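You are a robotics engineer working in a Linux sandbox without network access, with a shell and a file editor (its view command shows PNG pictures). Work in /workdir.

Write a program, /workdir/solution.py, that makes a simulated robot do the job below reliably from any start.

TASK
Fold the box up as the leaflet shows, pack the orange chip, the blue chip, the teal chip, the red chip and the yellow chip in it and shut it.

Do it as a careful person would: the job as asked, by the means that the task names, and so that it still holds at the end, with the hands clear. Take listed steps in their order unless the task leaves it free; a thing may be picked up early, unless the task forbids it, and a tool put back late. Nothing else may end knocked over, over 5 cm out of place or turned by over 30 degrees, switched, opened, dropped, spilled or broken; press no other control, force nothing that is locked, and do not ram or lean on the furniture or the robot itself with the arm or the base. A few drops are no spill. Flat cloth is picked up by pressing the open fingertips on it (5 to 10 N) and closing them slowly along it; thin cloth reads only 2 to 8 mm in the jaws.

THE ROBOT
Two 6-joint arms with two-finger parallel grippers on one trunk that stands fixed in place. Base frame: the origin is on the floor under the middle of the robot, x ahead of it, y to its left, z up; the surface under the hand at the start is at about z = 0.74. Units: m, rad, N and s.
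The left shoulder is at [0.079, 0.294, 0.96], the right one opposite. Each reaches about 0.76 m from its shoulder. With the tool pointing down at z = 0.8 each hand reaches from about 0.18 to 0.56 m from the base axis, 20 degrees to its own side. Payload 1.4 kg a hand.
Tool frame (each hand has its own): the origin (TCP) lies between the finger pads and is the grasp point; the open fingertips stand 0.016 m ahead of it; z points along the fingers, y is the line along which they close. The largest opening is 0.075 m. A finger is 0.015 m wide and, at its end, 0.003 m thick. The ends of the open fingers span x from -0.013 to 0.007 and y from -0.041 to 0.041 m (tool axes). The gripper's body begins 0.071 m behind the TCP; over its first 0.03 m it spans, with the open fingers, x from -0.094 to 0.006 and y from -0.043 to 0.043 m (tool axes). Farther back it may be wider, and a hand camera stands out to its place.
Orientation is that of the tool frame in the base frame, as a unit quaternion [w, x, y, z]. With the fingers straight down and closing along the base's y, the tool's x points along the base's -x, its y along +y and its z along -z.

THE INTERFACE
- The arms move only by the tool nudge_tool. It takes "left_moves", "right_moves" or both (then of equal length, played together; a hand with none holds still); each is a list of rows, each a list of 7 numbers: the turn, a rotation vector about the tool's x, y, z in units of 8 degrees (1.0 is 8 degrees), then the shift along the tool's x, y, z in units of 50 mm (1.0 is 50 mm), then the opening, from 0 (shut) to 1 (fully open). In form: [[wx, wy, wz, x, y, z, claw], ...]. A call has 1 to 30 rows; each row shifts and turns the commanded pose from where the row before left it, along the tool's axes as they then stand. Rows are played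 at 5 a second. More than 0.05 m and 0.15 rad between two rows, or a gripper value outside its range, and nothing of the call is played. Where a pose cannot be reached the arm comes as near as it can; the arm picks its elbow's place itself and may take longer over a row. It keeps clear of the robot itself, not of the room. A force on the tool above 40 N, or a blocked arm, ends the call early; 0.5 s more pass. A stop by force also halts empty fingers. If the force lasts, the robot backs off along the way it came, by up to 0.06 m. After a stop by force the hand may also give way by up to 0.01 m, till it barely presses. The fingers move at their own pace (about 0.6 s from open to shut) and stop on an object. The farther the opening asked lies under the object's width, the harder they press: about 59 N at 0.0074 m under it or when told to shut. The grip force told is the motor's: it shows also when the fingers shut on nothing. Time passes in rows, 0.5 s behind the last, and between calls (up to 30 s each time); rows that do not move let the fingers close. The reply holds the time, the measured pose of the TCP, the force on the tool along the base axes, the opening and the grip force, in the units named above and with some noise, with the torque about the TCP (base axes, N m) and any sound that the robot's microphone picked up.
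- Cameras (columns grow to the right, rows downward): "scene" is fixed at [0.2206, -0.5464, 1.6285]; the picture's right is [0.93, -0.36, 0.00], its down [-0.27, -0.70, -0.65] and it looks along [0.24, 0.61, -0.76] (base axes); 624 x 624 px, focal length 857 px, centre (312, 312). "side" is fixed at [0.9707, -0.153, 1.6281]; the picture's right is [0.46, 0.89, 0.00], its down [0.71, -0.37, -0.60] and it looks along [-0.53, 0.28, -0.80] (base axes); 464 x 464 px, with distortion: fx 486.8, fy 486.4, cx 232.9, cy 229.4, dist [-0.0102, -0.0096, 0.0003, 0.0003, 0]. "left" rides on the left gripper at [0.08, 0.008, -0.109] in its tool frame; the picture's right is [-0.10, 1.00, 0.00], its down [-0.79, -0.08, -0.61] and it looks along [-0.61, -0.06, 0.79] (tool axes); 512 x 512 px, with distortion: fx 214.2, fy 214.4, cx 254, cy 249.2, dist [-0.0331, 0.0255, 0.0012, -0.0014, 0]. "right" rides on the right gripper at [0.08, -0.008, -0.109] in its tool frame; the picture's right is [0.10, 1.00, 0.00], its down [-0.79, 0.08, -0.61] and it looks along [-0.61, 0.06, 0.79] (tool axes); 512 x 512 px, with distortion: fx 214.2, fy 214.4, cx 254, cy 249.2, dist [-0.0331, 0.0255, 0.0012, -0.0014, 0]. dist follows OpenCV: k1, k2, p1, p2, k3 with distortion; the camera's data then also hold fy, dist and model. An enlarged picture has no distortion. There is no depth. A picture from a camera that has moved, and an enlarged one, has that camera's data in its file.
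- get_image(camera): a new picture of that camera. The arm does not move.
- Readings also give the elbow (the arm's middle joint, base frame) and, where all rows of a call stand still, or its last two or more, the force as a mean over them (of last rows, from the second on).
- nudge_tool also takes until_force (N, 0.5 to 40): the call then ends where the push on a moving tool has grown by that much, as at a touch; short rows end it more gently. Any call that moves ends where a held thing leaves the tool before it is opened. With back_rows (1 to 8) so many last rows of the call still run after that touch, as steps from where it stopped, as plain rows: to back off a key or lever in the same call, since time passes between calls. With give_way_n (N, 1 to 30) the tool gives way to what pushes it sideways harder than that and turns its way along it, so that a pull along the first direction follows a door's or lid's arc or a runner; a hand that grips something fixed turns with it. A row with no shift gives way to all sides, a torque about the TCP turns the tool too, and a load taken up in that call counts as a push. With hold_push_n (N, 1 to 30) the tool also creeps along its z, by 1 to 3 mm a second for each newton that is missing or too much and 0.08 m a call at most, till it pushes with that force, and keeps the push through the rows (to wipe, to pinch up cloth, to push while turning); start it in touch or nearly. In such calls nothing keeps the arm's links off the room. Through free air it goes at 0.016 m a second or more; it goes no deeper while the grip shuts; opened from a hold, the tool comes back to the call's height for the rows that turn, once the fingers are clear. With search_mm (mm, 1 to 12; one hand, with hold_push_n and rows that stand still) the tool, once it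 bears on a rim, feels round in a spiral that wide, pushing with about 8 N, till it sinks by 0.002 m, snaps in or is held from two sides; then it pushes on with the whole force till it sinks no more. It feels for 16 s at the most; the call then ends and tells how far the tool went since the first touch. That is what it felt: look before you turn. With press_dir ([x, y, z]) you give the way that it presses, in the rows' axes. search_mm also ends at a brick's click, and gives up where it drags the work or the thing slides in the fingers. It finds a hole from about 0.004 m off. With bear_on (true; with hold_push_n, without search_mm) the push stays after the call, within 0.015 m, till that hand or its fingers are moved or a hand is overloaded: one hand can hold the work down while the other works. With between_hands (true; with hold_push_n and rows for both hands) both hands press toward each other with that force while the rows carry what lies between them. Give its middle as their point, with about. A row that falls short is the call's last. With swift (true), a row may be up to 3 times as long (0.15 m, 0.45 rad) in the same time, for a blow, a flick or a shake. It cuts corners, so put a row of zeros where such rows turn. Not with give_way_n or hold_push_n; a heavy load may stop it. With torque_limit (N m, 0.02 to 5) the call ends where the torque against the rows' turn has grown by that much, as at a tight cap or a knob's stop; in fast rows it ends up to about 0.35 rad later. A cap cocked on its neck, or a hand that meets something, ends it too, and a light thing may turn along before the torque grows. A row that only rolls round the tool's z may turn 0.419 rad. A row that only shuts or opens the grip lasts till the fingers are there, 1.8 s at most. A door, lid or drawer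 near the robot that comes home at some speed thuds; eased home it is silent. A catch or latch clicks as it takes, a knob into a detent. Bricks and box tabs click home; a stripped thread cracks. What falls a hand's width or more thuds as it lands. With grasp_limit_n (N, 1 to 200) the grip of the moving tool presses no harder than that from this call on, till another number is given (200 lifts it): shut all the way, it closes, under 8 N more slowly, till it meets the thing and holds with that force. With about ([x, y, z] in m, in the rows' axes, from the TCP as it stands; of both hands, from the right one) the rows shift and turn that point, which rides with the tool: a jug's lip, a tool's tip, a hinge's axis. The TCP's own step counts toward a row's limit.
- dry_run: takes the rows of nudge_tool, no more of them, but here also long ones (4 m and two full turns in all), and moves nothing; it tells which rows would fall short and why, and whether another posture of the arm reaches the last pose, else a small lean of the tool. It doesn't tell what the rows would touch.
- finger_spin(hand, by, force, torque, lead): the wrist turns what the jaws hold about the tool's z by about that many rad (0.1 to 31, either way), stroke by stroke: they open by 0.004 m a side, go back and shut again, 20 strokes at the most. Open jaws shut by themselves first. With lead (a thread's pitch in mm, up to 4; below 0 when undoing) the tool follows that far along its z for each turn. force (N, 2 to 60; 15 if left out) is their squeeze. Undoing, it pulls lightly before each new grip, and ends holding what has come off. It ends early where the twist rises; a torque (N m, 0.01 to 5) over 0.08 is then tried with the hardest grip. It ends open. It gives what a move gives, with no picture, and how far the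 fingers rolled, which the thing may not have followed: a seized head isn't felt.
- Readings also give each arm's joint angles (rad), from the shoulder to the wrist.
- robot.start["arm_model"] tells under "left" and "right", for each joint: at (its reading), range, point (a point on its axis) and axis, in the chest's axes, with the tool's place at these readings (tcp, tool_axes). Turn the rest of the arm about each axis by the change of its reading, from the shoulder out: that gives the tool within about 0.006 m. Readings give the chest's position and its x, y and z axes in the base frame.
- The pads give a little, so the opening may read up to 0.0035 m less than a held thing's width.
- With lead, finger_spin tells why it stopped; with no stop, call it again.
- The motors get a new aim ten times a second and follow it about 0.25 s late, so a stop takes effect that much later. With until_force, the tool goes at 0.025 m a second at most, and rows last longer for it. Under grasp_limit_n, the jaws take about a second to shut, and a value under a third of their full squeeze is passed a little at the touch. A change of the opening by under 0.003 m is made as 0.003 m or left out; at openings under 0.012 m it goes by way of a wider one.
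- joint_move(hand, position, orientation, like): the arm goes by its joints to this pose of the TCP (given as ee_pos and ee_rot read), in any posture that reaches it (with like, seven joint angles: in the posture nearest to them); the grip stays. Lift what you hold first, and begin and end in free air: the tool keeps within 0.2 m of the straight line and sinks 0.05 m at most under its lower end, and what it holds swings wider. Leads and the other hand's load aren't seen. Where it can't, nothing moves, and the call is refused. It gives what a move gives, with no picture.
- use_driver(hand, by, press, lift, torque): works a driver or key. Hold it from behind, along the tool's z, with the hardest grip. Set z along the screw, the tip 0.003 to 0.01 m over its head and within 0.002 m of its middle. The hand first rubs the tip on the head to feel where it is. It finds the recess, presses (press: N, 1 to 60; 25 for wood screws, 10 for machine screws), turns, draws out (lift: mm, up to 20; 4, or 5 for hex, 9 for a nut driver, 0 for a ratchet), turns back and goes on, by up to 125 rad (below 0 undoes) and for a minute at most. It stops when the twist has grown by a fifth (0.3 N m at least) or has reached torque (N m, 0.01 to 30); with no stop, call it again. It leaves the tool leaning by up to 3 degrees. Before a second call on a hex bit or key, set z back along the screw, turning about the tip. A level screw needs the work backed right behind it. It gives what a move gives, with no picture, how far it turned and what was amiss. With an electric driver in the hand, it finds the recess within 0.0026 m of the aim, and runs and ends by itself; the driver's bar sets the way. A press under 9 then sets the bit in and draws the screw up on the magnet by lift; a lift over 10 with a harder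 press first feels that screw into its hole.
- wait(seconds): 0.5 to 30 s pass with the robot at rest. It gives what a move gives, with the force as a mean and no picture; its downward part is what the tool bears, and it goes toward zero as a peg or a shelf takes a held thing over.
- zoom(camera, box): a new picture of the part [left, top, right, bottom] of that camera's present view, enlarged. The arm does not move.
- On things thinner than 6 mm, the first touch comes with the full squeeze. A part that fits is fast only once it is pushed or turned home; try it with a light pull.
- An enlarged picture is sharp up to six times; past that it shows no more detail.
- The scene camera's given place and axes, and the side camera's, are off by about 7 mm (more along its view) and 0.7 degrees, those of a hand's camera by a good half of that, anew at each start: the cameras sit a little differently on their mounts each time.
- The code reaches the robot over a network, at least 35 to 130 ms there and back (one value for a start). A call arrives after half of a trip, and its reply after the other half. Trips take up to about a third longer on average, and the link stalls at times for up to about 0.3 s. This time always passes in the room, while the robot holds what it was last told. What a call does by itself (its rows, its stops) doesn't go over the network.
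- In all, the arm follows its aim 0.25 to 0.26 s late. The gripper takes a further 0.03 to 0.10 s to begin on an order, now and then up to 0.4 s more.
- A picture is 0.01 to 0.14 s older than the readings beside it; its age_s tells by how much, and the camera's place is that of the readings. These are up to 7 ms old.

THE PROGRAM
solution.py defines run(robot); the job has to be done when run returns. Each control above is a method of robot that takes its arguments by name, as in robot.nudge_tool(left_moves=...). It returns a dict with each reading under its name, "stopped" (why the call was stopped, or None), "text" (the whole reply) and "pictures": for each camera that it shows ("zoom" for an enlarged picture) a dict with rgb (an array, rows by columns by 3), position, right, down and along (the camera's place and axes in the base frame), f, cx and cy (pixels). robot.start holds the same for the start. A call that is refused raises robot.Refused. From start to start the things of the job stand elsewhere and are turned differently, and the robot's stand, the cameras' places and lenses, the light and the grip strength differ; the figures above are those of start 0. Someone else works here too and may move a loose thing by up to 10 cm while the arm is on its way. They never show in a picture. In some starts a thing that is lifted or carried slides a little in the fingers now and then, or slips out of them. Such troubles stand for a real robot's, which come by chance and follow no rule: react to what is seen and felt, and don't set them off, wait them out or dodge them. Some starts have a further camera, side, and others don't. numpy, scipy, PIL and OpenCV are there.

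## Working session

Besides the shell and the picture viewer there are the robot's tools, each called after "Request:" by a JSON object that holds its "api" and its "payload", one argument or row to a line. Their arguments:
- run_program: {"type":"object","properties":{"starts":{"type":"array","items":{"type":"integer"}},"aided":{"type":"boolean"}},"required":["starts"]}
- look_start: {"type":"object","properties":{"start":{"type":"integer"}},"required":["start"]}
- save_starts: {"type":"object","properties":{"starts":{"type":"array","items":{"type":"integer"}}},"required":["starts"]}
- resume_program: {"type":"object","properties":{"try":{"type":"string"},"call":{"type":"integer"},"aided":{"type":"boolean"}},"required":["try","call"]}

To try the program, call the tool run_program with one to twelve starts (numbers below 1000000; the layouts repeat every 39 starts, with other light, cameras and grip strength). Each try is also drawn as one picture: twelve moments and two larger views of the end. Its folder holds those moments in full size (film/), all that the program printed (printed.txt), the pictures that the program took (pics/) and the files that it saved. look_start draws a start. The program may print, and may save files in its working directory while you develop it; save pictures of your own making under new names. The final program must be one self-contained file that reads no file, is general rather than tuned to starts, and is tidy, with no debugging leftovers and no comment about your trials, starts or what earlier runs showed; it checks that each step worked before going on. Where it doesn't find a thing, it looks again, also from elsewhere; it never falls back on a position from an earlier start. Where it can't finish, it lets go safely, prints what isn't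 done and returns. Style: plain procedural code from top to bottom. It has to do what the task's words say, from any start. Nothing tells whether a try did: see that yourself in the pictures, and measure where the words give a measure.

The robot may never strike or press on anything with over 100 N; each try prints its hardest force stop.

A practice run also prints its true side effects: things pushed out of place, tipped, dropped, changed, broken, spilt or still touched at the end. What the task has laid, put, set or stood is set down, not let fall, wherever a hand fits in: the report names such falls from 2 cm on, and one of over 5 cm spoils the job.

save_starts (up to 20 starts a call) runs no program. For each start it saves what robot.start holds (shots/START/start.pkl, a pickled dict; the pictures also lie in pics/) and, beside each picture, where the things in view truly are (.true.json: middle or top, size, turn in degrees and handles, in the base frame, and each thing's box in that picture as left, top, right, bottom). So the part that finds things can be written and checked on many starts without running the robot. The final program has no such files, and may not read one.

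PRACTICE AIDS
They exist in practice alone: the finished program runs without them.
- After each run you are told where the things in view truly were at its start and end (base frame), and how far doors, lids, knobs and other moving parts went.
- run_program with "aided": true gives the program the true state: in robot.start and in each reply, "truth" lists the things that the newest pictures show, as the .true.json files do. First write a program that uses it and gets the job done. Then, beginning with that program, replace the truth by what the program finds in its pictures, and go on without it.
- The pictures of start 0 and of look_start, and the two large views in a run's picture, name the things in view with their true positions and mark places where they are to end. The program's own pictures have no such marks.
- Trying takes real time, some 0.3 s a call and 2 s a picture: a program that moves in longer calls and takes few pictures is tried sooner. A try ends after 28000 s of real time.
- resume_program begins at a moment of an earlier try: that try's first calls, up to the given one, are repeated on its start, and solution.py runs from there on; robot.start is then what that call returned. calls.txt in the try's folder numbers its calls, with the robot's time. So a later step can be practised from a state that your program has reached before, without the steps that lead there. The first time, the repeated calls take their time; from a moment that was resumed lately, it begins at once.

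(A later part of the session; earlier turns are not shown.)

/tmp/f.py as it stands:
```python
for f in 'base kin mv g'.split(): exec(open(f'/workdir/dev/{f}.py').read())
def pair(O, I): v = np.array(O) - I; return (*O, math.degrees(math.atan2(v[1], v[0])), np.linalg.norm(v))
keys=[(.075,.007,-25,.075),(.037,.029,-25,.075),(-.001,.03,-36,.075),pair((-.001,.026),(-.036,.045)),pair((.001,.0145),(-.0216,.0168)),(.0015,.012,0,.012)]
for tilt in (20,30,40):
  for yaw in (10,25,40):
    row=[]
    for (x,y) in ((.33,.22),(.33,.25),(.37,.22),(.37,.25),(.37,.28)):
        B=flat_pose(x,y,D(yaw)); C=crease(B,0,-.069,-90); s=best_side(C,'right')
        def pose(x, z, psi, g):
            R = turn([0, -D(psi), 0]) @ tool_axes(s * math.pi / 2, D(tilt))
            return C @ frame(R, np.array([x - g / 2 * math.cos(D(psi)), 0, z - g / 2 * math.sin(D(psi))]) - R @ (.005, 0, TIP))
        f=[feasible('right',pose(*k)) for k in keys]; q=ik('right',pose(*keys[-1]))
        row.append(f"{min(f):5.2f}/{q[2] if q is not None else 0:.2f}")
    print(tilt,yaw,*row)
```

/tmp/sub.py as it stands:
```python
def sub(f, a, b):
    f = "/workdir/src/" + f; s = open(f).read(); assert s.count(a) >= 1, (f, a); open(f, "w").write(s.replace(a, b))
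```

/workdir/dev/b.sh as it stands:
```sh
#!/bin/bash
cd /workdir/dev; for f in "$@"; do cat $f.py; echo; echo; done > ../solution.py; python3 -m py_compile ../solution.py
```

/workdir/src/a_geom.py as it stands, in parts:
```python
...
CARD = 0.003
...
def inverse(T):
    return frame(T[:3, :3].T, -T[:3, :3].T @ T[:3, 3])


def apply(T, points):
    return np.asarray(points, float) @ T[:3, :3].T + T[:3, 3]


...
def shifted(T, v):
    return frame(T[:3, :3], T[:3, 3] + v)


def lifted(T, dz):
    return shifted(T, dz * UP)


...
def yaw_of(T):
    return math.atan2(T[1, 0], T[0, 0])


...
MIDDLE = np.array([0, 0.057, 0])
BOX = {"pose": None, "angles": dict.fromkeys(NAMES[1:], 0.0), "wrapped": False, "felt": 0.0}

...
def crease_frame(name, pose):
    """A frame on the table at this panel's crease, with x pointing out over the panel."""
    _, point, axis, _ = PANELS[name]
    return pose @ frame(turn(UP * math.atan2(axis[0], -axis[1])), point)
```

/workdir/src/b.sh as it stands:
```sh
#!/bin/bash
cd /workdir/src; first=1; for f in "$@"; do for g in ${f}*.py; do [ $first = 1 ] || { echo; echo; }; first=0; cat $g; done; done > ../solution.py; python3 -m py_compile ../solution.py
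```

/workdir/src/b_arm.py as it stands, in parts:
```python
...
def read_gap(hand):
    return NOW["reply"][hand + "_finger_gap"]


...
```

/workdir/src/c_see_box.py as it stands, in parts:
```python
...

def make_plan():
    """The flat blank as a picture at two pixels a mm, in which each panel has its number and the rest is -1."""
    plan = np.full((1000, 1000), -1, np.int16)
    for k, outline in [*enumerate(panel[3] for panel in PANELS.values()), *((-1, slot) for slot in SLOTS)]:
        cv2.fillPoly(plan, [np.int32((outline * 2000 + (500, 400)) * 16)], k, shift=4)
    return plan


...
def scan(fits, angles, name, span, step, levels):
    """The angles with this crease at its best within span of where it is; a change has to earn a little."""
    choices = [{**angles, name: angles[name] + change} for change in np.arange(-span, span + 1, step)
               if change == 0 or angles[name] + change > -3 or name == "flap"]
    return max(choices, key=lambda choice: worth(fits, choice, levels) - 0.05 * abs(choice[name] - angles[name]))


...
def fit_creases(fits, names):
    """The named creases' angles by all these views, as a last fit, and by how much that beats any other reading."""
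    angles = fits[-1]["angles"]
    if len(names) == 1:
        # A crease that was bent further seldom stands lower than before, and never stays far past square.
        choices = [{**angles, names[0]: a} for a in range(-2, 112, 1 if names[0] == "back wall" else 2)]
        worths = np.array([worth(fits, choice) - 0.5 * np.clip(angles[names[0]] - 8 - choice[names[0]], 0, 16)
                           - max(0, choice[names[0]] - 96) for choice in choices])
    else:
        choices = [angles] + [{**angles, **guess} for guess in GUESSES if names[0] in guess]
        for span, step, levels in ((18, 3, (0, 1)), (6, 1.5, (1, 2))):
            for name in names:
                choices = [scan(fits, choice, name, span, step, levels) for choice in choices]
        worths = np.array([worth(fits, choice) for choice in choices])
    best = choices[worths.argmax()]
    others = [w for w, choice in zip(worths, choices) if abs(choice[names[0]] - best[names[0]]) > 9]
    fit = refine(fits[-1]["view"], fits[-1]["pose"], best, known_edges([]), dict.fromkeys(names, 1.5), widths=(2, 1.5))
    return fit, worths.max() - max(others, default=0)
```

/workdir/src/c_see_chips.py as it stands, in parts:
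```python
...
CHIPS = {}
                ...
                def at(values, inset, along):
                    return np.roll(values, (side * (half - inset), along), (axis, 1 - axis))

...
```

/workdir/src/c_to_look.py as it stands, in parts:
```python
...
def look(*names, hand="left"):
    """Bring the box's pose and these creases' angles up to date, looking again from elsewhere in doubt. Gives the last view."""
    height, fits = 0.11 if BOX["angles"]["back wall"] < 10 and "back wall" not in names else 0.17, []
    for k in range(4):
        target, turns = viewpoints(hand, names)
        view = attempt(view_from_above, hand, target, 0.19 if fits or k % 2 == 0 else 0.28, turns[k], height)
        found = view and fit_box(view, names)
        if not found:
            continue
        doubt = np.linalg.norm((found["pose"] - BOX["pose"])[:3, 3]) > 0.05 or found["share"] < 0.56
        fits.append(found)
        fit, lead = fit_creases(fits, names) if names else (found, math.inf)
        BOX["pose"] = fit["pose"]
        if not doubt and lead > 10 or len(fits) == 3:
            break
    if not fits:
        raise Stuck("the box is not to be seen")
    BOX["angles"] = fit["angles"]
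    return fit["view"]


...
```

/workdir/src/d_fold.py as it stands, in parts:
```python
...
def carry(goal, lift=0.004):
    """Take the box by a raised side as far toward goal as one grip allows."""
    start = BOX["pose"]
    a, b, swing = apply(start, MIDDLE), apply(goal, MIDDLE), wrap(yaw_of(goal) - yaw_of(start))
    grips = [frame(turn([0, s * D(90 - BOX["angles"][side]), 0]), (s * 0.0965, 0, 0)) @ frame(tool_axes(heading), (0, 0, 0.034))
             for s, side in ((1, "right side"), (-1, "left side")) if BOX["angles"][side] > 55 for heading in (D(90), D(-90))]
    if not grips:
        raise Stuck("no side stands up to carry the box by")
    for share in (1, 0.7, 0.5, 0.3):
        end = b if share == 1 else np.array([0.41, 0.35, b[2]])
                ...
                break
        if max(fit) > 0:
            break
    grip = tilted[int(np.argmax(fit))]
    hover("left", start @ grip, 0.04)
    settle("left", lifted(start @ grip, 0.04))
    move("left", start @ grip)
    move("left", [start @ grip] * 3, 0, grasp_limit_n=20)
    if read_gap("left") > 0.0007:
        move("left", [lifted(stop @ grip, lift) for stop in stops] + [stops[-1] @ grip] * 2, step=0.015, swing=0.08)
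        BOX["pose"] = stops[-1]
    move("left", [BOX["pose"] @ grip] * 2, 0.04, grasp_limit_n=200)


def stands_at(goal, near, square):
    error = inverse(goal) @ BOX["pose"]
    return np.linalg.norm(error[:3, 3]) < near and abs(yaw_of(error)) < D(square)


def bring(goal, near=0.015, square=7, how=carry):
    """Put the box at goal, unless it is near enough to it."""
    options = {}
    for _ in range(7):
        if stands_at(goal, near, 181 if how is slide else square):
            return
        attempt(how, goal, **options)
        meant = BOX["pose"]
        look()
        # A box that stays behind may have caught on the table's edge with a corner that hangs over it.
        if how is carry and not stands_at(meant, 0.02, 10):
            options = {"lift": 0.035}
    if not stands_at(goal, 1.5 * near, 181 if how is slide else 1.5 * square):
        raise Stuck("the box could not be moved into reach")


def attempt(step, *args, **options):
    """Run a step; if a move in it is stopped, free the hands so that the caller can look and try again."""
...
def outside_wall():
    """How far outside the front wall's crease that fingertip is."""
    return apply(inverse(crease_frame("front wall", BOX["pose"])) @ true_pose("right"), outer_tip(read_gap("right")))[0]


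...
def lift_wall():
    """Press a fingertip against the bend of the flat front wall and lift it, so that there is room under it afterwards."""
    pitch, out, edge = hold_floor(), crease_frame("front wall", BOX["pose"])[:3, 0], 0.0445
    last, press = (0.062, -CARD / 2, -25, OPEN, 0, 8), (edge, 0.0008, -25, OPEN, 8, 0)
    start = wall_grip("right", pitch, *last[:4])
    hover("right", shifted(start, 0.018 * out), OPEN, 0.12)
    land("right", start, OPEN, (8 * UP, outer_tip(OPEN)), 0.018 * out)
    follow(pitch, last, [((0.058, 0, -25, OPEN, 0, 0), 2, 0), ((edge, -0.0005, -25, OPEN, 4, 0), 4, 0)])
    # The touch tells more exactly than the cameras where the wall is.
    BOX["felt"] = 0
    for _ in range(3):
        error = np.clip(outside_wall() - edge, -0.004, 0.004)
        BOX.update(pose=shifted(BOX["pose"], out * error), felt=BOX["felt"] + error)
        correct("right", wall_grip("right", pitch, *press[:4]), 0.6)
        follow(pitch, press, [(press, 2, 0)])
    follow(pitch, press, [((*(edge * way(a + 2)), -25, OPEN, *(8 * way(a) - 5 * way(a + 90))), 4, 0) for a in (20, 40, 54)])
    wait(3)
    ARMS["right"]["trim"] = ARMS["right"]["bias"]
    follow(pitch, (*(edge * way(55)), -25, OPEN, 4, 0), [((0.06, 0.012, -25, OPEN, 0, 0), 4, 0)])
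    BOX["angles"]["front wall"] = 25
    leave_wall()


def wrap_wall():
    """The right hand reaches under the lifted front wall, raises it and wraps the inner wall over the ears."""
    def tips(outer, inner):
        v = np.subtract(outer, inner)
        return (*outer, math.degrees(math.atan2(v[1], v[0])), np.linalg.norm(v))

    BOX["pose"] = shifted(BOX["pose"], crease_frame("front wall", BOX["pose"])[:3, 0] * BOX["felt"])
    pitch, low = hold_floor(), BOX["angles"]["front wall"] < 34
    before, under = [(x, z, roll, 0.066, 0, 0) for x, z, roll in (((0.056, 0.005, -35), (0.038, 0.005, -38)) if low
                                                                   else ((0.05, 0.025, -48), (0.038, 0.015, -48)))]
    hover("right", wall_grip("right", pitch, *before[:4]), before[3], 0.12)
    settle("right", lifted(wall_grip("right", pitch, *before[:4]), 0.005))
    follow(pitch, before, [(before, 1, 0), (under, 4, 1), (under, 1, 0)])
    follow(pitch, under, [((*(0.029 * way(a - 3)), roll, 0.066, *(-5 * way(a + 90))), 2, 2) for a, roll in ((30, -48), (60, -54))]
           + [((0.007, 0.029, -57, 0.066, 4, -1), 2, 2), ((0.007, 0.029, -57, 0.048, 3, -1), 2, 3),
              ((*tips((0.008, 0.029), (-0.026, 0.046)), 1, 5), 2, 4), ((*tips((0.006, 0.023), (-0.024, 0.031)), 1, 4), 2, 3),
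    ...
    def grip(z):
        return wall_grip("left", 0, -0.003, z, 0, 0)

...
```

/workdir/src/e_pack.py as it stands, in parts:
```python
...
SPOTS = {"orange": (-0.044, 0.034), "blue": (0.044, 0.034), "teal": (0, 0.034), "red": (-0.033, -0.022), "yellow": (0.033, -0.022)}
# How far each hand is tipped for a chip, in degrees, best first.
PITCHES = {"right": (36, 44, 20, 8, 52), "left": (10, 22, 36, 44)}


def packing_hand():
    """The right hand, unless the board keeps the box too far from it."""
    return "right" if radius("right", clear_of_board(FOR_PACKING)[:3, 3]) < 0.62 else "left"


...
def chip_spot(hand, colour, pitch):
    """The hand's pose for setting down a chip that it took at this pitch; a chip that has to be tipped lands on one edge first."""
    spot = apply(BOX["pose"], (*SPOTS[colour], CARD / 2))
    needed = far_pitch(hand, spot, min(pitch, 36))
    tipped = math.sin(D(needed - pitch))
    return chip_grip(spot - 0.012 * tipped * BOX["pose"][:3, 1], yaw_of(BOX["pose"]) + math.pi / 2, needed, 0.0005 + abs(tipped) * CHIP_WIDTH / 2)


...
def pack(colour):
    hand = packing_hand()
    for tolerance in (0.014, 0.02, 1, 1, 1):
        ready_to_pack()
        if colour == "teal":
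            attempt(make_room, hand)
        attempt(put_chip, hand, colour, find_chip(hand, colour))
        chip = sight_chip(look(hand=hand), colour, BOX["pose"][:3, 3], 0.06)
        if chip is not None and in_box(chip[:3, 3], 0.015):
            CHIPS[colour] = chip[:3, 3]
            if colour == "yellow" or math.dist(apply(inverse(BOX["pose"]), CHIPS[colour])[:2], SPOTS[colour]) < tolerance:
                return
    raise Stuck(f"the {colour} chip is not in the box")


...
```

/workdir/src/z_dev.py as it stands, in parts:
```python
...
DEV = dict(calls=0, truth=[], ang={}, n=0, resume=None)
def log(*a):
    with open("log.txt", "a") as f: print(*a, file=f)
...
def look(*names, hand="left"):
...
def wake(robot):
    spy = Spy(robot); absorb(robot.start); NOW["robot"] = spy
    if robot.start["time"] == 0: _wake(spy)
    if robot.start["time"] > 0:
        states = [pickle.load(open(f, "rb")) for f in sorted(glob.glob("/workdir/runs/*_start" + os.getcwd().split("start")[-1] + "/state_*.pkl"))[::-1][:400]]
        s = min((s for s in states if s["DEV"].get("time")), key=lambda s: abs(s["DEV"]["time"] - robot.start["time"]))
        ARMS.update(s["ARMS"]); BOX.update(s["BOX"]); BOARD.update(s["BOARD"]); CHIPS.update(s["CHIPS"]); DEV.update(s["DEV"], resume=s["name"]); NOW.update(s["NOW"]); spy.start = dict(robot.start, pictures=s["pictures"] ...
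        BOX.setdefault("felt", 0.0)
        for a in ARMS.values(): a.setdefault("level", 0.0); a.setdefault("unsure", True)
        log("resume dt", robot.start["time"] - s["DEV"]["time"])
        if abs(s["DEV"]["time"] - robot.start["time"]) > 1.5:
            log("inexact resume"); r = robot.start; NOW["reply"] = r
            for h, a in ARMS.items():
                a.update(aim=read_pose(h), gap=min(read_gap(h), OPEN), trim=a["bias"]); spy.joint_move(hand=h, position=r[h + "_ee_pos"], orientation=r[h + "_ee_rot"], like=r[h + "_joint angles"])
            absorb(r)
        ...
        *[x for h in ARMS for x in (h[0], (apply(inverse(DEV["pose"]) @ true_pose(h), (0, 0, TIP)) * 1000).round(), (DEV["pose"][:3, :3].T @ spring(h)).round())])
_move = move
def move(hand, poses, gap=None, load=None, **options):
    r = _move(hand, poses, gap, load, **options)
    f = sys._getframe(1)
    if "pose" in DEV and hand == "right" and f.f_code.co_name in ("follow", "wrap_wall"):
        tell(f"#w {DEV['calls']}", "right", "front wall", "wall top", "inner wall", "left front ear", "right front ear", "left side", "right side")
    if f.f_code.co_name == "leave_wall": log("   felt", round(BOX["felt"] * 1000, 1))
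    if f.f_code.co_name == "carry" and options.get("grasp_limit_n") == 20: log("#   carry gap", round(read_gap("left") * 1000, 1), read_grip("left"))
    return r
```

```bash
cd /workdir/src; cat > /tmp/e1.py <<'EOF'
exec(open('/tmp/sub.py').read())
# 1. felt pose
sub("a_geom.py", '"wrapped": False, "felt": 0.0}', '"wrapped": False, "felt": None}')
sub("d_fold.py", '''    BOX["felt"] = 0
    for _ in range(3):
        error = np.clip(outside_wall() - edge, -0.004, 0.004)
        BOX.update(pose=shifted(BOX["pose"], out * error), felt=BOX["felt"] + error)
''', '''    for _ in range(3):
        BOX["pose"] = BOX["felt"] = shifted(BOX["pose"], out * np.clip(outside_wall() - edge, -0.004, 0.004))
''')
sub("d_fold.py", '''    BOX["pose"] = shifted(BOX["pose"], crease_frame("front wall", BOX["pose"])[:3, 0] * BOX["felt"])
''', '''    if BOX["felt"] is not None and stands_at(BOX["felt"], 0.008, 3):
        BOX["pose"] = BOX["felt"]
    BOX["felt"] = None
''')
sub("z_dev.py", 'BOX.setdefault("felt", 0.0)', 'BOX["felt"] = BOX.get("felt") if isinstance(BOX.get("felt"), np.ndarray) else None')
sub("z_dev.py", '''    if f.f_code.co_name == "leave_wall": log("   felt", round(BOX["felt"] * 1000, 1))
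''', '')
sub("z_dev.py", '''_move = move
''', '''_wrap_wall = wrap_wall
def wrap_wall():
    if BOX["felt"] is not None: log("   felt-seen", ((inverse(BOX["pose"]) @ BOX["felt"])[:2, 3] * 1000).round(1), round(math.degrees(yaw_of(inverse(BOX["pose"]) @ BOX["felt"])), 1), "true-seen", ((inverse(DEV["gauge"] @ BOX["pose"]) @ DEV["pose"])[:2, 3] * 1000).round(1) if "gauge" in DEV else "")
    return _wrap_wall()
_move = move
''')
# 2. angle limits
sub("c_see_box.py", '''def make_plan():''', '''def most(name):
    """How many degrees a crease that is left alone can stand at."""
    return 91 if "side" in name else 112


def make_plan():''')
sub("c_see_box.py", '''               if change == 0 or angles[name] + change > -3 or name == "flap"]''',
 '''               if change == 0 or (-60 if name == "flap" else -3) < angles[name] + change < most(name)]''')
sub("c_see_box.py", '''for a in range(-2, 112, 1 if''', '''for a in range(-2, most(names[0]), 1 if''')
sub("c_to_look.py", '''    BOX["angles"] = fit["angles"]
''', '''    BOX["angles"] = {name: min(angle, most(name)) for name, angle in fit["angles"].items()}
''')
sub("d_fold.py", '''    """Take the box by a raised side as far toward goal as one grip allows."""''', '''    """Take the box by a raised side as far toward goal as one grip allows. Gives that side's name if the fingers missed it."""''')
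sub("d_fold.py", '''    if read_gap("left") > 0.0007:
        move("left", [lifted(stop @ grip, lift) for stop in stops] + [stops[-1] @ grip] * 2, step=0.015, swing=0.08)
        BOX["pose"] = stops[-1]
    move("left", [BOX["pose"] @ grip] * 2, 0.04, grasp_limit_n=200)
''', '''    held = read_gap("left") > 0.0007
    if held:
        move("left", [lifted(stop @ grip, lift) for stop in stops] + [stops[-1] @ grip] * 2, step=0.015, swing=0.08)
        BOX["pose"] = stops[-1]
    move("left", [BOX["pose"] @ grip] * 2, 0.04, grasp_limit_n=200)
    return None if held else "right side" if grip[0, 3] > 0 else "left side"
''')
sub("d_fold.py", '''        attempt(how, goal, **options)
        meant = BOX["pose"]
        look()
''', '''        missed = attempt(how, goal, **options)
        meant = BOX["pose"]
        look(*[missed] if missed and not BOX["wrapped"] else [])
''')
EOF
python3 /tmp/e1.py; grep -n "flap" c_see_box.py | head; cd ../runs; ls | tail -15; cat ../dev/l.sh
```

```text
10:           {"back wall": 35, "lid": 0}, {"back wall": 57, "lid": 54, "flap": 30}, {"back wall": 88, "lid": 70, "flap": 30},
11:           {"back wall": 88, "lid": 93, "flap": 86}]
231:               if change == 0 or (-60 if name == "flap" else -3) < angles[name] + change < most(name)]
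128_start263
128_start264
128_start267
129_start280
129_start287
129_start291
129_start293
129_start294
129_start296
129_start302
129_start304
129_start307
129_start309
129_start310
129_start311
#!/bin/bash
python3 - "$@" <<'P'
import sys,re,os
for d in sys.argv[1:]:
    print("#####",d); out=[]
    for l in open(d+"/log.txt"):
        l=l.rstrip()
        if l.startswith("L "): out.append(l.split(" ",2)[2] if not os.environ.get("C") else l[2:].replace(" ",":",1))
        elif l.startswith("=="): out.append("\n"+l[3:])
        elif l.startswith("   sync") or l.startswith("#") or "held thing" in l and ">" in l[:5] and not os.environ.get("H"): pass
        else: out.append("{"+re.sub(r"\s+"," ",l.strip())[:int(os.environ.get('W',100))]+"}")
    print(" ".join(out)[:int(os.environ.get('N',5000))]); print(open(d+"/printed.txt").read()[-300:])
P
```

```bash
cd /workdir/runs; sed -i 's/(-60 if name/(-100 if name/' ../src/c_see_box.py; for r in 129_* 128_*; do echo -n "$r "; grep -E "^ +(orange|blue|teal|red|yellow) in" $r/log.txt | awk '{printf "%s:%s ", substr($1,1,1), $3}'; echo; done
```

```text
129_start280 o:-45,35,1 b:48,34,0 t:-0,34,-1 r:-33,-21,-0 y:34,-20,-0 
129_start287 o:-43,32,1 b:47,29,-2 t:4,30,-0 r:-30,-25,-2 y:41,-24,-6 
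129_start291 o:-42,36,-2 b:49,33,0 t:-1,34,0 r:-32,-16,0 y:36,-18,0 
129_start293 o:-43,33,-0 b:48,36,-0 t:-1,32,-0 r:-34,-19,-3 y:36,-18,-0 
129_start294 
129_start296 o:-50,33,-1 b:40,35,-1 t:-0,34,-1 r:-33,-23,-1 y:30,-24,-0 
129_start302 o:-42,33,0 b:48,33,-0 t:4,33,-0 r:-30,-18,0 y:37,-22,3 
129_start304 o:-42,33,1 b:50,34,-1 t:-0,34,0 r:-33,-18,-1 y:37,-18,0 
129_start307 o:-42,34,0 b:50,33,0 t:2,32,0 r:-31,-20,0 y:36,-19,0 
129_start309 o:-44,30,1 b:49,32,1 t:2,34,1 r:-31,-20,-1 y:36,-21,1 
129_start310 o:-46,33,1 b:46,35,-0 t:0,33,-0 r:-32,-21,0 y:38,-22,-0 
129_start311 o:-46,34,1 b:47,32,1 t:-0,34,0 r:-35,-21,-0 y:36,-22,-3 
128_start202 o:-42,39,1 b:49,36,0 t:1,34,-2 r:-31,-18,-5 y:38,-24,-3 
128_start213 o:-43,33,1 b:46,34,-1 t:-3,33,1 r:-34,-20,0 y:30,-23,-7 
128_start234 o:-45,35,-0 b:48,35,-0 t:0,31,-0 r:-32,-21,-2 y:39,-24,-0 
128_start253 o:-46,31,-0 b:47,33,-0 t:-1,33,3 r:-34,-19,-0 y:34,-19,-1 
128_start254 o:-45,30,0 b:48,32,0 t:-0,33,0 r:-34,-19,-3 y:36,-20,0 
128_start258 o:-46,35,-0 b:46,36,-1 t:0,37,-1 r:-35,-17,1 y:36,-17,2 
128_start259 o:-43,33,1 b:45,35,1 t:-0,35,-3 r:-33,-20,1 y:32,-22,0 
128_start260 o:-40,33,0 b:49,33,-0 t:2,34,-0 r:-32,-18,0 y:36,-21,-0 
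128_start262 o:-44,36,1 b:46,32,-3 t:2,30,0 r:-31,-21,-0 y:38,-22,0 
128_start263 o:-41,36,1 b:50,32,1 t:1,31,1 r:-32,-19,1 y:37,-22,1 
128_start264 o:-46,30,-0 b:47,31,-1 t:1,31,-1 r:-33,-20,-1 y:36,-20,1 
128_start267 o:-43,31,0 b:45,34,0 t:0,33,-0 r:-33,-17,0 y:37,-19,0 
```

```bash
cd /workdir/src; cat > /tmp/e2.py <<'EOF'
exec(open('/tmp/sub.py').read())
sub("e_pack.py", '''def packing_hand():''', '''def floor_spot(colour):
    """A chip's place on the box's floor; the front row makes way for the back row as that really lies."""
    x, y = SPOTS[colour]
    return x, y if y > 0 else np.clip(min(back for _, back in PACKED.values() if back > 0) - 0.056, y - 0.008, y)


def packing_hand():''')
sub("e_pack.py", '''(*SPOTS[colour], CARD / 2))''', '''(*floor_spot(colour), CARD / 2))''')
sub("e_pack.py", '''            CHIPS[colour] = chip[:3, 3]
            if colour == "yellow" or math.dist(apply(inverse(BOX["pose"]), CHIPS[colour])[:2], SPOTS[colour]) < tolerance:
                return
''', '''            CHIPS[colour], PACKED[colour] = chip[:3, 3], apply(inverse(BOX["pose"]), chip[:3, 3])[:2]
            if colour == "yellow" or math.dist(PACKED[colour], floor_spot(colour)) < tolerance:
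                return
''')
sub("e_pack.py", '''    return x, y if y > 0 else np.clip(min(back for _, back in PACKED.values() if back > 0) - 0.056, y - 0.008, y)
''', '''    back_row = [back for _, back in PACKED.values() if back > 0]
    return x, y if y > 0 else np.clip(min(back_row, default=1) - 0.056, y - 0.008, y)
''')
sub("e_pack.py", '''"left": (10, 22, 36, 44)}
''', '''"left": (10, 22, 36, 44)}
PACKED = {}
''')
EOF
python3 /tmp/e2.py; cd ../runs; N=9000 C=1 W=70 ../dev/l.sh 129_start296 | sed -n '/fold_front/p' | cut -c1-1800; cat ../dev/wr2.py; grep "^#w" 129_start296/log.txt | head -70 | cut -c1-150
```

```text
fold_front_wall @397 t=730 lv -1 0 409:r:Fals(wt6 mv-1,-6 err0,-4,0) 421:r:Fals(wt22/17) 432:r:Fals(wt34/26) 445:r+(wt64) 459:r+(wt70) 469:carry() 474:(fw1 err3,1,0) {felt -1.8} 506:lift_wall(fw-2 wt51? iw-0 mv-2,-9) 516:carry() 530:r+(wt74) 540:carry() 544:(fw0) {felt 1.5} 574:lift_wall(fw13 wt78 iw0) 578:(fw14 err4,1,0) {> 613 stopped in row 3 (right hand): the arm was blocked (hand on some} {BLOCKED wrap_wall row 3 (right): the arm was blocked (hand on somethin} 628:wrap_wall(fw41 wt75 iw5)* 632:(fw43) {> 668 stopped in row 3 (right hand): the arm was blocked (hand on some} {BLOCKED wrap_wall row 3 (right): the arm was blocked (hand on somethin} 680:wrap_wall(fw38/42 wt75 iw8/1) 684:(fw39 err3,3,0) {> 721 stopped in row 3 (right hand): the arm was blocked (hand on some} {BLOCKED wrap_wall row 3 (right): the arm was blocked (hand on somethin} 736:wrap_wall(fw51 wt71/75 iw47/36 mv-6,-15)* 746:carry() 750:(fw51) {> 793 heard: click, click} {felt 1.5} 804:wrap_wall(fw90 wt81 iw96 mv-1,-8) 
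import sys,re,math,glob,pickle,numpy as np
for d in sys.argv[1:]:
    st=[pickle.load(open(f,'rb')) for f in sorted(glob.glob(d+"/state_*.pkl"))[-1:]][0]; G=st["DEV"]["gauge"]
    p=np.array([0.375,0.17,0.74,1]); out=np.array([math.sin(.38),-math.cos(.38),0]); g=((G@p-p)[:3]@out)*1000
    rows=[]
    for l in open(d+"/log.txt",errors="ignore"):
        if l.startswith("#w"):
            m=re.search(r"O \[(.*?)\].*F \[(.*?)\] box \[(.*?)\].* g([\d.]+) (\S+) (\S+) (\S+)",l)
            O=[float(x) for x in m[1].split()]; F=[float(x) for x in m[2].split()]
            rows.append((O[0]+g,O[1],F,float(m[4]),float(m[5]) if m[5]!="None" else -99))
    if not rows: continue
    s=f"{d[:3]}_{d[-3:]} touch {rows[4][0]:.0f},{rows[4][1]:.0f} Fy{rows[4][2][1]:.0f} |"
    for k in range(1,len(rows)-7):
        if 57<rows[k][3]<62 and rows[k-1][3]>64 and rows[k+1][3]<56:
            s+=" ".join(f" {r[0]:.0f},{r[1]:.0f}:{r[4]:.0f}" for r in (rows[k-1],rows[k+2],rows[k+5],rows[k+7]))+f" Fz{max(r[2][2] for r in rows[k:k+11]):.0f} |"
    print(s)
#w 486 I [-13.9   3.7  34.3] O [53.8  2. ] psi -26 F [1. 0. 0.] box [354. 340.] 1 G 0 g75.0 0.4 72.0 1.4 84.3 80.0 84.1 81.7 
#w 487 I [-26.6   3.9  37.6] O [41.5  6.2] psi -25 F [ 7. -6.  5.] box [355. 340.] 3 G 1 g75.0 -0.0 87.0 1.4 84.3 80.0 84.1 81.7 
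#w 488 I [-28.1   5.7  39.9] O [39.8  7.9] psi -25 F [ 7. -0.  1.] box [354. 340.] 1 G 0 g75.0 0.3 97.4 1.4 84.3 80.0 84.1 81.7 
#w 489 I [-29.4   5.2  39.5] O [38.3  7.2] psi -26 F [7. 1. 2.] box [354. 340.] 4 G 0 g75.0 0.4 103.5 1.4 84.3 80.0 84.1 81.7 
#w 490 I [-30.5   5.1  40.1] O [37.2  7.8] psi -26 F [8. 1. 3.] box [354. 340.] 3 G 0 g75.0 0.5 105.0 1.4 84.3 80.0 84.1 81.7 
#w 491 I [-58.8  -2.1  63.6] O [ 6.1 26.5] psi -35 F [-1.  8. -5.] box [354. 340.] 0 G 0 g75.0 0.7 137.9 6.7 86.9 86.9 84.1 81.7 
#w 492 I [-72.   -9.4  68.9] O [-7.8 30.6] psi -37 F [-3. 10. -5.] box [354. 340.] -2 G 0 g75.0 1.1 109.3 3.2 84.4 80.1 84.1 81.7 
#w 493 I [-78.3 -23.7  57.3] O [-13.4  19.9] psi -33 F [-2.  3. -2.] box [354. 340.] -1 G 0 g75.0 -0.0 75.4 1.2 84.4 80.1 84.1 81.7 
#w 495 I [-16.6  -2.5  43.3] O [50.8 10.6] psi -26 F [-0. -1.  0.] box [354. 340.] 0 G 0 g74.9 -0.0 46.2 -2.2 83.7 80.1 84.1 81.7 
#w 554 I [-13.6   3.   33.6] O [54.4  2. ] psi -25 F [-1.  2. -1.] box [354. 340.] 2 G 0 g75.0 0.0 75.2 1.3 83.6 78.3 83.9 81.4 
#w 555 I [-25.6   3.5  33.9] O [42.6  2.5] psi -24 F [4. 0. 0.] box [354. 340.] 2 G 0 g75.0 -0.0 75.5 1.3 83.6 78.3 83.9 81.4 
#w 556 I [-26.3   3.6  32.6] O [41.8  1.2] psi -24 F [ 3. 10. -6.] box [354. 340.] -1 G 0 g75.0 -0.0 75.7 1.3 83.6 78.3 83.9 81.4 
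#w 557 I [-26.    3.9  33.8] O [41.9  2. ] psi -25 F [ 2. 13. -8.] box [354. 340.] -1 G 0 g75.0 0.2 76.3 1.3 83.6 78.3 83.9 81.4 
#w 558 I [-26.6   4.1  36. ] O [41.2  3.9] psi -26 F [  1.  16. -10.] box [354. 340.] -3 G 1 g75.0 1.7 77.0 1.3 83.6 78.3 83.9 81.4 
#w 559 I [-32.    1.8  52.8] O [35.8 20.6] psi -26 F [ 3. 12. -9.] box [354. 340.] -4 G 0 g75.0 23.4 82.0 1.3 83.6 78.3 83.9 81.4 
#w 560 I [-41.    0.1  65.1] O [26.5 32.6] psi -28 F [ 3. 13. -6.] box [354. 341.] 0 G 0 g75.0 41.6 83.5 1.3 83.6 78.3 83.9 81.4 
#w 561 I [-63.7  -6.2  78.4] O [ 1.7 41.9] psi -33 F [-1. 10. -3.] box [353. 341.] 4 G 0 g75.0 24.8 119.7 4.6 93.4 94.4 87.2 81.4 
#w 563 I [-9.2  1.9 46.9] O [58.4 14.5] psi -25 F [-0. -0.  1.] box [353. 341.] 2 G 0 g75.0 15.0 75.6 1.5 84.4 80.1 84.1 81.4 
#w 584 I [ 4.   1.1 45.5] O [58.1  7.7] psi -35 F [0. 0. 0.] box [354. 340.] 2 G 0 g66.0 15.0 75.6 1.5 84.4 80.1 84.1 83.1 
#w 585 I [-11.3  -0.1  46.8] O [40.9  6.4] psi -38 F [ 1. -2.  1.] box [354. 340.] 3 G 0 g66.0 15.0 75.6 1.5 84.4 80.1 84.1 83.1 
#w 586 I [-11.3   0.   46.8] O [40.9  6.4] psi -38 F [ 2. -2.  2.] box [354. 340.] 2 G 1 g66.0 15.0 75.6 1.5 84.4 80.1 84.1 83.1 
#w 587 I [-9.8  2.9 55.1] O [39.4 10.8] psi -41 F [ 4. -2. -0.] box [354. 340.] 0 G 1 g66.2 21.0 75.6 1.5 84.4 80.1 84.1 83.1 
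#w 588 I [-15.2   4.9  75.3] O [28.9 25.8] psi -49 F [ 4.  1. -2.] box [354. 341.] 2 G 2 g66.3 44.3 75.6 1.5 84.4 80.1 84.1 83.1 
#w 589 I [-17.7   7.   83.5] O [24. 32.] psi -53 F [ 2.  8. -3.] box [354. 341.] 1 G 1 g66.3 51.4 75.6 1.5 84.4 80.9 84.1 83.1 
#w 590 I [-18.9   5.9  89. ] O [20.  35.7] psi -56 F [ 1. 12. -3.] box [354. 341.] 2 G 0 g66.0 56.5 75.6 1.5 84.4 82.0 84.1 83.1 
#w 591 I [-26.5  -3.   84.4] O [10.4 29.5] psi -56 F [ 2.  9. -2.] box [354. 341.] 3 G 1 g66.2 67.3 75.4 1.4 85.5 84.2 83.4 83.1 
#w 592 I [-27.6  -5.8  79. ] O [ 8.6 23.6] psi -55 F [ 3.  6. -1.] box [354. 341.] 1 G 0 g66.2 66.4 75.4 1.4 85.4 84.0 83.3 83.1 
#w 593 I [-25.4  -6.8  72.1] O [ 7.4 21.2] psi -55 F [ 2.  6. -2.] box [354. 341.] 2 G 1 g60.6 68.0 75.4 1.4 85.6 84.3 83.2 83.1 
#w 594 I [-21.5  -7.5  66.1] O [ 7.9 20.8] psi -54 F [ 2.  4. -2.] box [354. 341.] 2 G 2 g54.0 68.2 75.4 1.4 85.6 84.3 83.0 83.1 
#w 595 I [-19.   -8.3  60.8] O [ 7.3 20.2] psi -54 F [ 2.  3. -2.] box [354. 341.] 2 G 2 g48.4 69.7 75.4 1.4 85.8 84.6 82.9 83.1 
#w 596 I [-23.9  -7.3  56.9] O [ 4.9 21.6] psi -50 F [-1.  6. -4.] box [354. 341.] -3 G 1 g45.6 74.7 79.9 1.5 87.9 91.4 82.9 83.1 
#w 597 I [-25.5  -5.8  54.2] O [ 5.6 25.2] psi -43 F [-2.  7. -4.] box [354. 341.] -1 G 1 g42.6 75.6 84.5 2.5 90.3 94.0 84.5 83.1 
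#w 598 I [-25.2  -4.4  49.3] O [ 7.4 27. ] psi -33 F [-3.  8. -3.] box [354. 341.] 0 G 1 g39.6 72.9 94.3 3.6 88.3 91.0 88.2 83.1 
#w 599 I [-26.7  -4.6  45.8] O [ 8.4 27.6] psi -26 F [-2.  6. -1.] box [354. 341.] 3 G 0 g39.6 72.8 99.3 4.2 88.6 90.4 90.1 83.1 
#w 600 I [-25.2  -1.8  45.3] O [ 8.8 31. ] psi -22 F [-1.  4.  1.] box [354. 341.] 5 G 1 g36.9 72.7 98.9 5.1 88.6 89.8 90.1 83.1 
#w 601 I [-23.6   3.5  45.5] O [ 8.6 34.2] psi -18 F [-1.  4.  2.] box [354. 341.] 6 G 1 g34.1 72.8 97.5 7.6 88.6 89.8 90.1 83.1 
#w 602 I [-21.7   7.6  45.6] O [ 8.7 37.1] psi -14 F [0. 4. 4.] box [354. 341.] 9 G 2 g31.5 73.0 97.0 8.6 89.1 89.9 90.1 83.1 
#w 603 I [-19.8  11.4  45.5] O [ 8.4 39.2] psi -11 F [1. 4. 6.] box [354. 341.] 9 G 3 g28.9 73.2 96.6 9.3 89.4 90.0 90.1 83.1 
#w 604 I [-18.   16.5  45.7] O [ 8.  41.6] psi -6 F [-0.  8.  5.] box [354. 341.] 13 G 2 g26.3 73.3 96.7 9.1 89.6 90.1 90.1 83.1 
#w 605 I [-18.2  19.4  46.8] O [ 5.3 44. ] psi -4 F [-0. 11.  6.] box [354. 341.] 15 G 2 g23.7 73.4 97.7 7.3 89.7 90.2 90.1 83.1 
#w 606 I [-33.6  24.5  47.7] O [-10.3  47.5] psi 0 F [-3. 12.  7.] box [354. 341.] 14 G 0 g23.3 73.7 96.0 10.3 89.7 90.1 90.1 83.1 
#w 607 I [-23.2  26.1  48.9] O [-22.4  48.9] psi 0 F [-3. 15.  5.] box [354. 341.] 15 G 0 g0.8 73.7 95.9 10.3 89.7 90.1 90.2 83.1 
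#w 608 I [-2.6 26.2 48.2] O [-2.  48.2] psi -1 F [-2. 14.  5.] box [354. 341.] 17 G 0 g0.6 73.1 100.8 1.4 88.7 88.7 90.2 83.1 
#w 609 I [-3.9 26.7 48.1] O [-3.1 48. ] psi -9 F [-3. 16.  4.] box [354. 341.] 15 G 0 g0.8 73.0 101.2 0.8 88.7 88.7 90.2 83.1 
#w 610 I [-2.5 25.2 46.9] O [-1.8 46.7] psi -15 F [-2. 15.  4.] box [354. 341.] 14 G 0 g0.8 72.7 101.6 0.1 88.7 88.7 90.2 83.1 
#w 611 I [-14.7  24.6  45.7] O [-13.9  45.6] psi -4 F [-4. 16.  9.] box [354. 341.] 20 G 0 g0.8 72.9 97.5 7.9 88.7 88.7 90.2 83.1 
#w 612 I [-14.3  25.5  41.6] O [-13.5  41.6] psi -3 F [-5. 23.  8.] box [354. 341.] 26 G 0 g0.8 72.9 97.6 7.8 88.7 88.7 90.2 83.1 
#w 639 I [ 7.1 -1.1 74.9] O [51.3 25.9] psi -48 F [-0.  1. -1.] box [355. 341.] 1 G 0 g66.0 41.1 76.0 1.4 84.4 80.1 84.1 83.1 
#w 640 I [-6.4 -3.7 63.9] O [37.5 14.6] psi -49 F [ 0. -0. -0.] box [355. 341.] 3 G 0 g66.0 41.1 76.0 1.4 84.4 80.1 84.1 83.1 
#w 641 I [-5.9 -1.2 66.7] O [37.8 17.2] psi -49 F [ 0.  1. -0.] box [355. 341.] 1 G 0 g66.0 41.1 76.0 1.4 84.4 80.1 84.1 83.1 
#w 642 I [-15.    0.9  72.9] O [28.2 23.1] psi -50 F [-0.  2. -2.] box [355. 341.] 2 G 1 g66.0 44.6 75.9 1.4 84.4 80.1 84.1 83.1 
#w 643 I [-21.4   1.7  77.1] O [21.7 27.1] psi -51 F [ 2. -0. -1.] box [355. 341.] 2 G 0 g66.0 54.8 75.9 1.4 84.4 81.6 84.1 83.1 
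#w 644 I [-21.1   2.4  78.6] O [20.6 27.1] psi -52 F [ 1.  3. -2.] box [355. 341.] 1 G 0 g66.2 56.1 75.9 1.4 84.4 81.9 84.1 83.1 
#w 645 I [-21.2   0.9  79.2] O [17.9 25.8] psi -53 F [ 1.  5. -2.] box [355. 341.] 1 G 1 g66.2 58.2 75.8 1.4 84.3 82.3 84.1 83.1 
#w 646 I [-22.4  -0.9  78.2] O [15.7 24. ] psi -53 F [ 2.  4. -1.] box [355. 341.] 3 G 0 g66.2 59.6 75.8 1.4 84.3 82.5 84.0 83.1 
#w 647 I [-24.3  -2.1  75.9] O [12.5 20.9] psi -54 F [ 2.  5. -2.] box [355. 341.] 2 G 1 g66.2 61.6 75.8 1.4 84.6 82.9 83.8 83.1 
#w 648 I [-23.7  -2.6  74. ] O [ 9.6 23.4] psi -55 F [ 1.  6. -3.] box [355. 341.] 2 G 1 g60.6 68.8 75.7 1.4 85.8 84.6 83.4 83.1 
#w 649 I [-20.2  -2.6  69.5] O [ 9.1 24.5] psi -55 F [ 0.  6. -3.] box [355. 341.] 0 G 1 g53.7 71.2 75.1 1.3 86.2 85.1 83.2 83.1 
#w 650 I [-18.4  -2.9  66.1] O [ 7.9 25.7] psi -55 F [ 1.  4. -2.] box [355. 340.] 1 G 1 g48.2 72.9 74.2 1.2 86.5 85.9 83.1 83.1 
#w 651 I [-23.2  -1.6  61.1] O [ 5.5 26.1] psi -51 F [-1.  9. -5.] box [355. 340.] -1 G 1 g45.2 74.1 75.9 1.2 86.7 88.1 83.0 83.1 
#w 652 I [-25.8  -2.7  55.7] O [ 5.3 26.9] psi -43 F [-3. 10. -5.] box [355. 340.] 0 G 0 g42.4 75.3 82.9 2.5 89.1 91.9 84.1 83.1 
#w 653 I [-26.8  -3.1  48.8] O [ 5.7 26.3] psi -34 F [-4. 12. -5.] box [355. 340.] 1 G 0 g39.5 74.4 94.4 3.9 90.4 92.0 88.3 83.1 
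#w 654 I [-28.1  -4.1  46.5] O [ 7.1 28.6] psi -26 F [-2.  7. -1.] box [355. 340.] 4 G 1 g39.5 72.9 99.4 4.0 88.6 89.6 90.1 83.1 
#w 655 I [-27.   -3.7  44. ] O [ 7.1 29.2] psi -23 F [0. 2. 2.] box [355. 340.] 8 G 2 g37.1 73.1 96.7 9.2 88.7 89.7 90.1 83.1 
#w 656 I [-24.7   4.9  44.8] O [ 7.6 33.6] psi -18 F [-0.  5.  2.] box [355. 340.] 8 G 1 g34.2 73.3 96.7 9.0 88.9 89.8 90.1 83.1 
#w 657 I [-23.1   8.6  44.5] O [ 7.5 36. ] psi -14 F [0. 5. 3.] box [355. 340.] 9 G 3 g31.7 73.4 96.5 9.3 89.1 89.9 90.1 83.1 
#w 658 I [-21.7  14.8  46.4] O [ 7.  40.1] psi -11 F [-0.  9.  2.] box [355. 340.] 11 G 3 g29.3 73.6 96.3 9.6 89.4 90.1 90.1 83.1 
#w 659 I [-19.1  17.3  46.3] O [ 6.5 42.3] psi -7 F [-0. 11.  4.] box [355. 340.] 12 G 3 g25.9 73.7 96.3 9.5 89.9 90.4 90.1 83.1 
#w 660 I [-19.1  21.5  47.3] O [ 4.1 44.7] psi -5 F [-0. 15.  4.] box [355. 340.] 15 G 3 g23.4 73.8 97.7 7.3 90.2 90.5 90.1 83.1 
#w 661 I [-37.3  27.   46.6] O [-14.4  46.4] psi -2 F [-5. 19.  3.] box [355. 340.] 16 G 0 g22.9 74.0 95.7 10.6 90.3 90.5 90.2 83.1 
```

```bash
cd /workdir/src; ./b.sh a_ b_ c_ d_ e_; python3 ../dev/lint.py | cut -c1-200 | head -20; ./b.sh a_ b_ c_ d_ e_ z_
```

```text
unused local masses sag
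unused local axis rise
unused local out view_from_above
unused local swing view_from_above
unused local u prepare
unused local middle search
unused local names loose_creases
unused local span fit_creases
unused local step fit_creases
unused local levels fit_creases
unused local name fit_creases
unused local R slide
unused local lift carry
unused local a carry
unused local end carry
unused local pitch carry
unused local crease unhand
unused local side unhand
unused local inset unhand
unused local roll unhand
```

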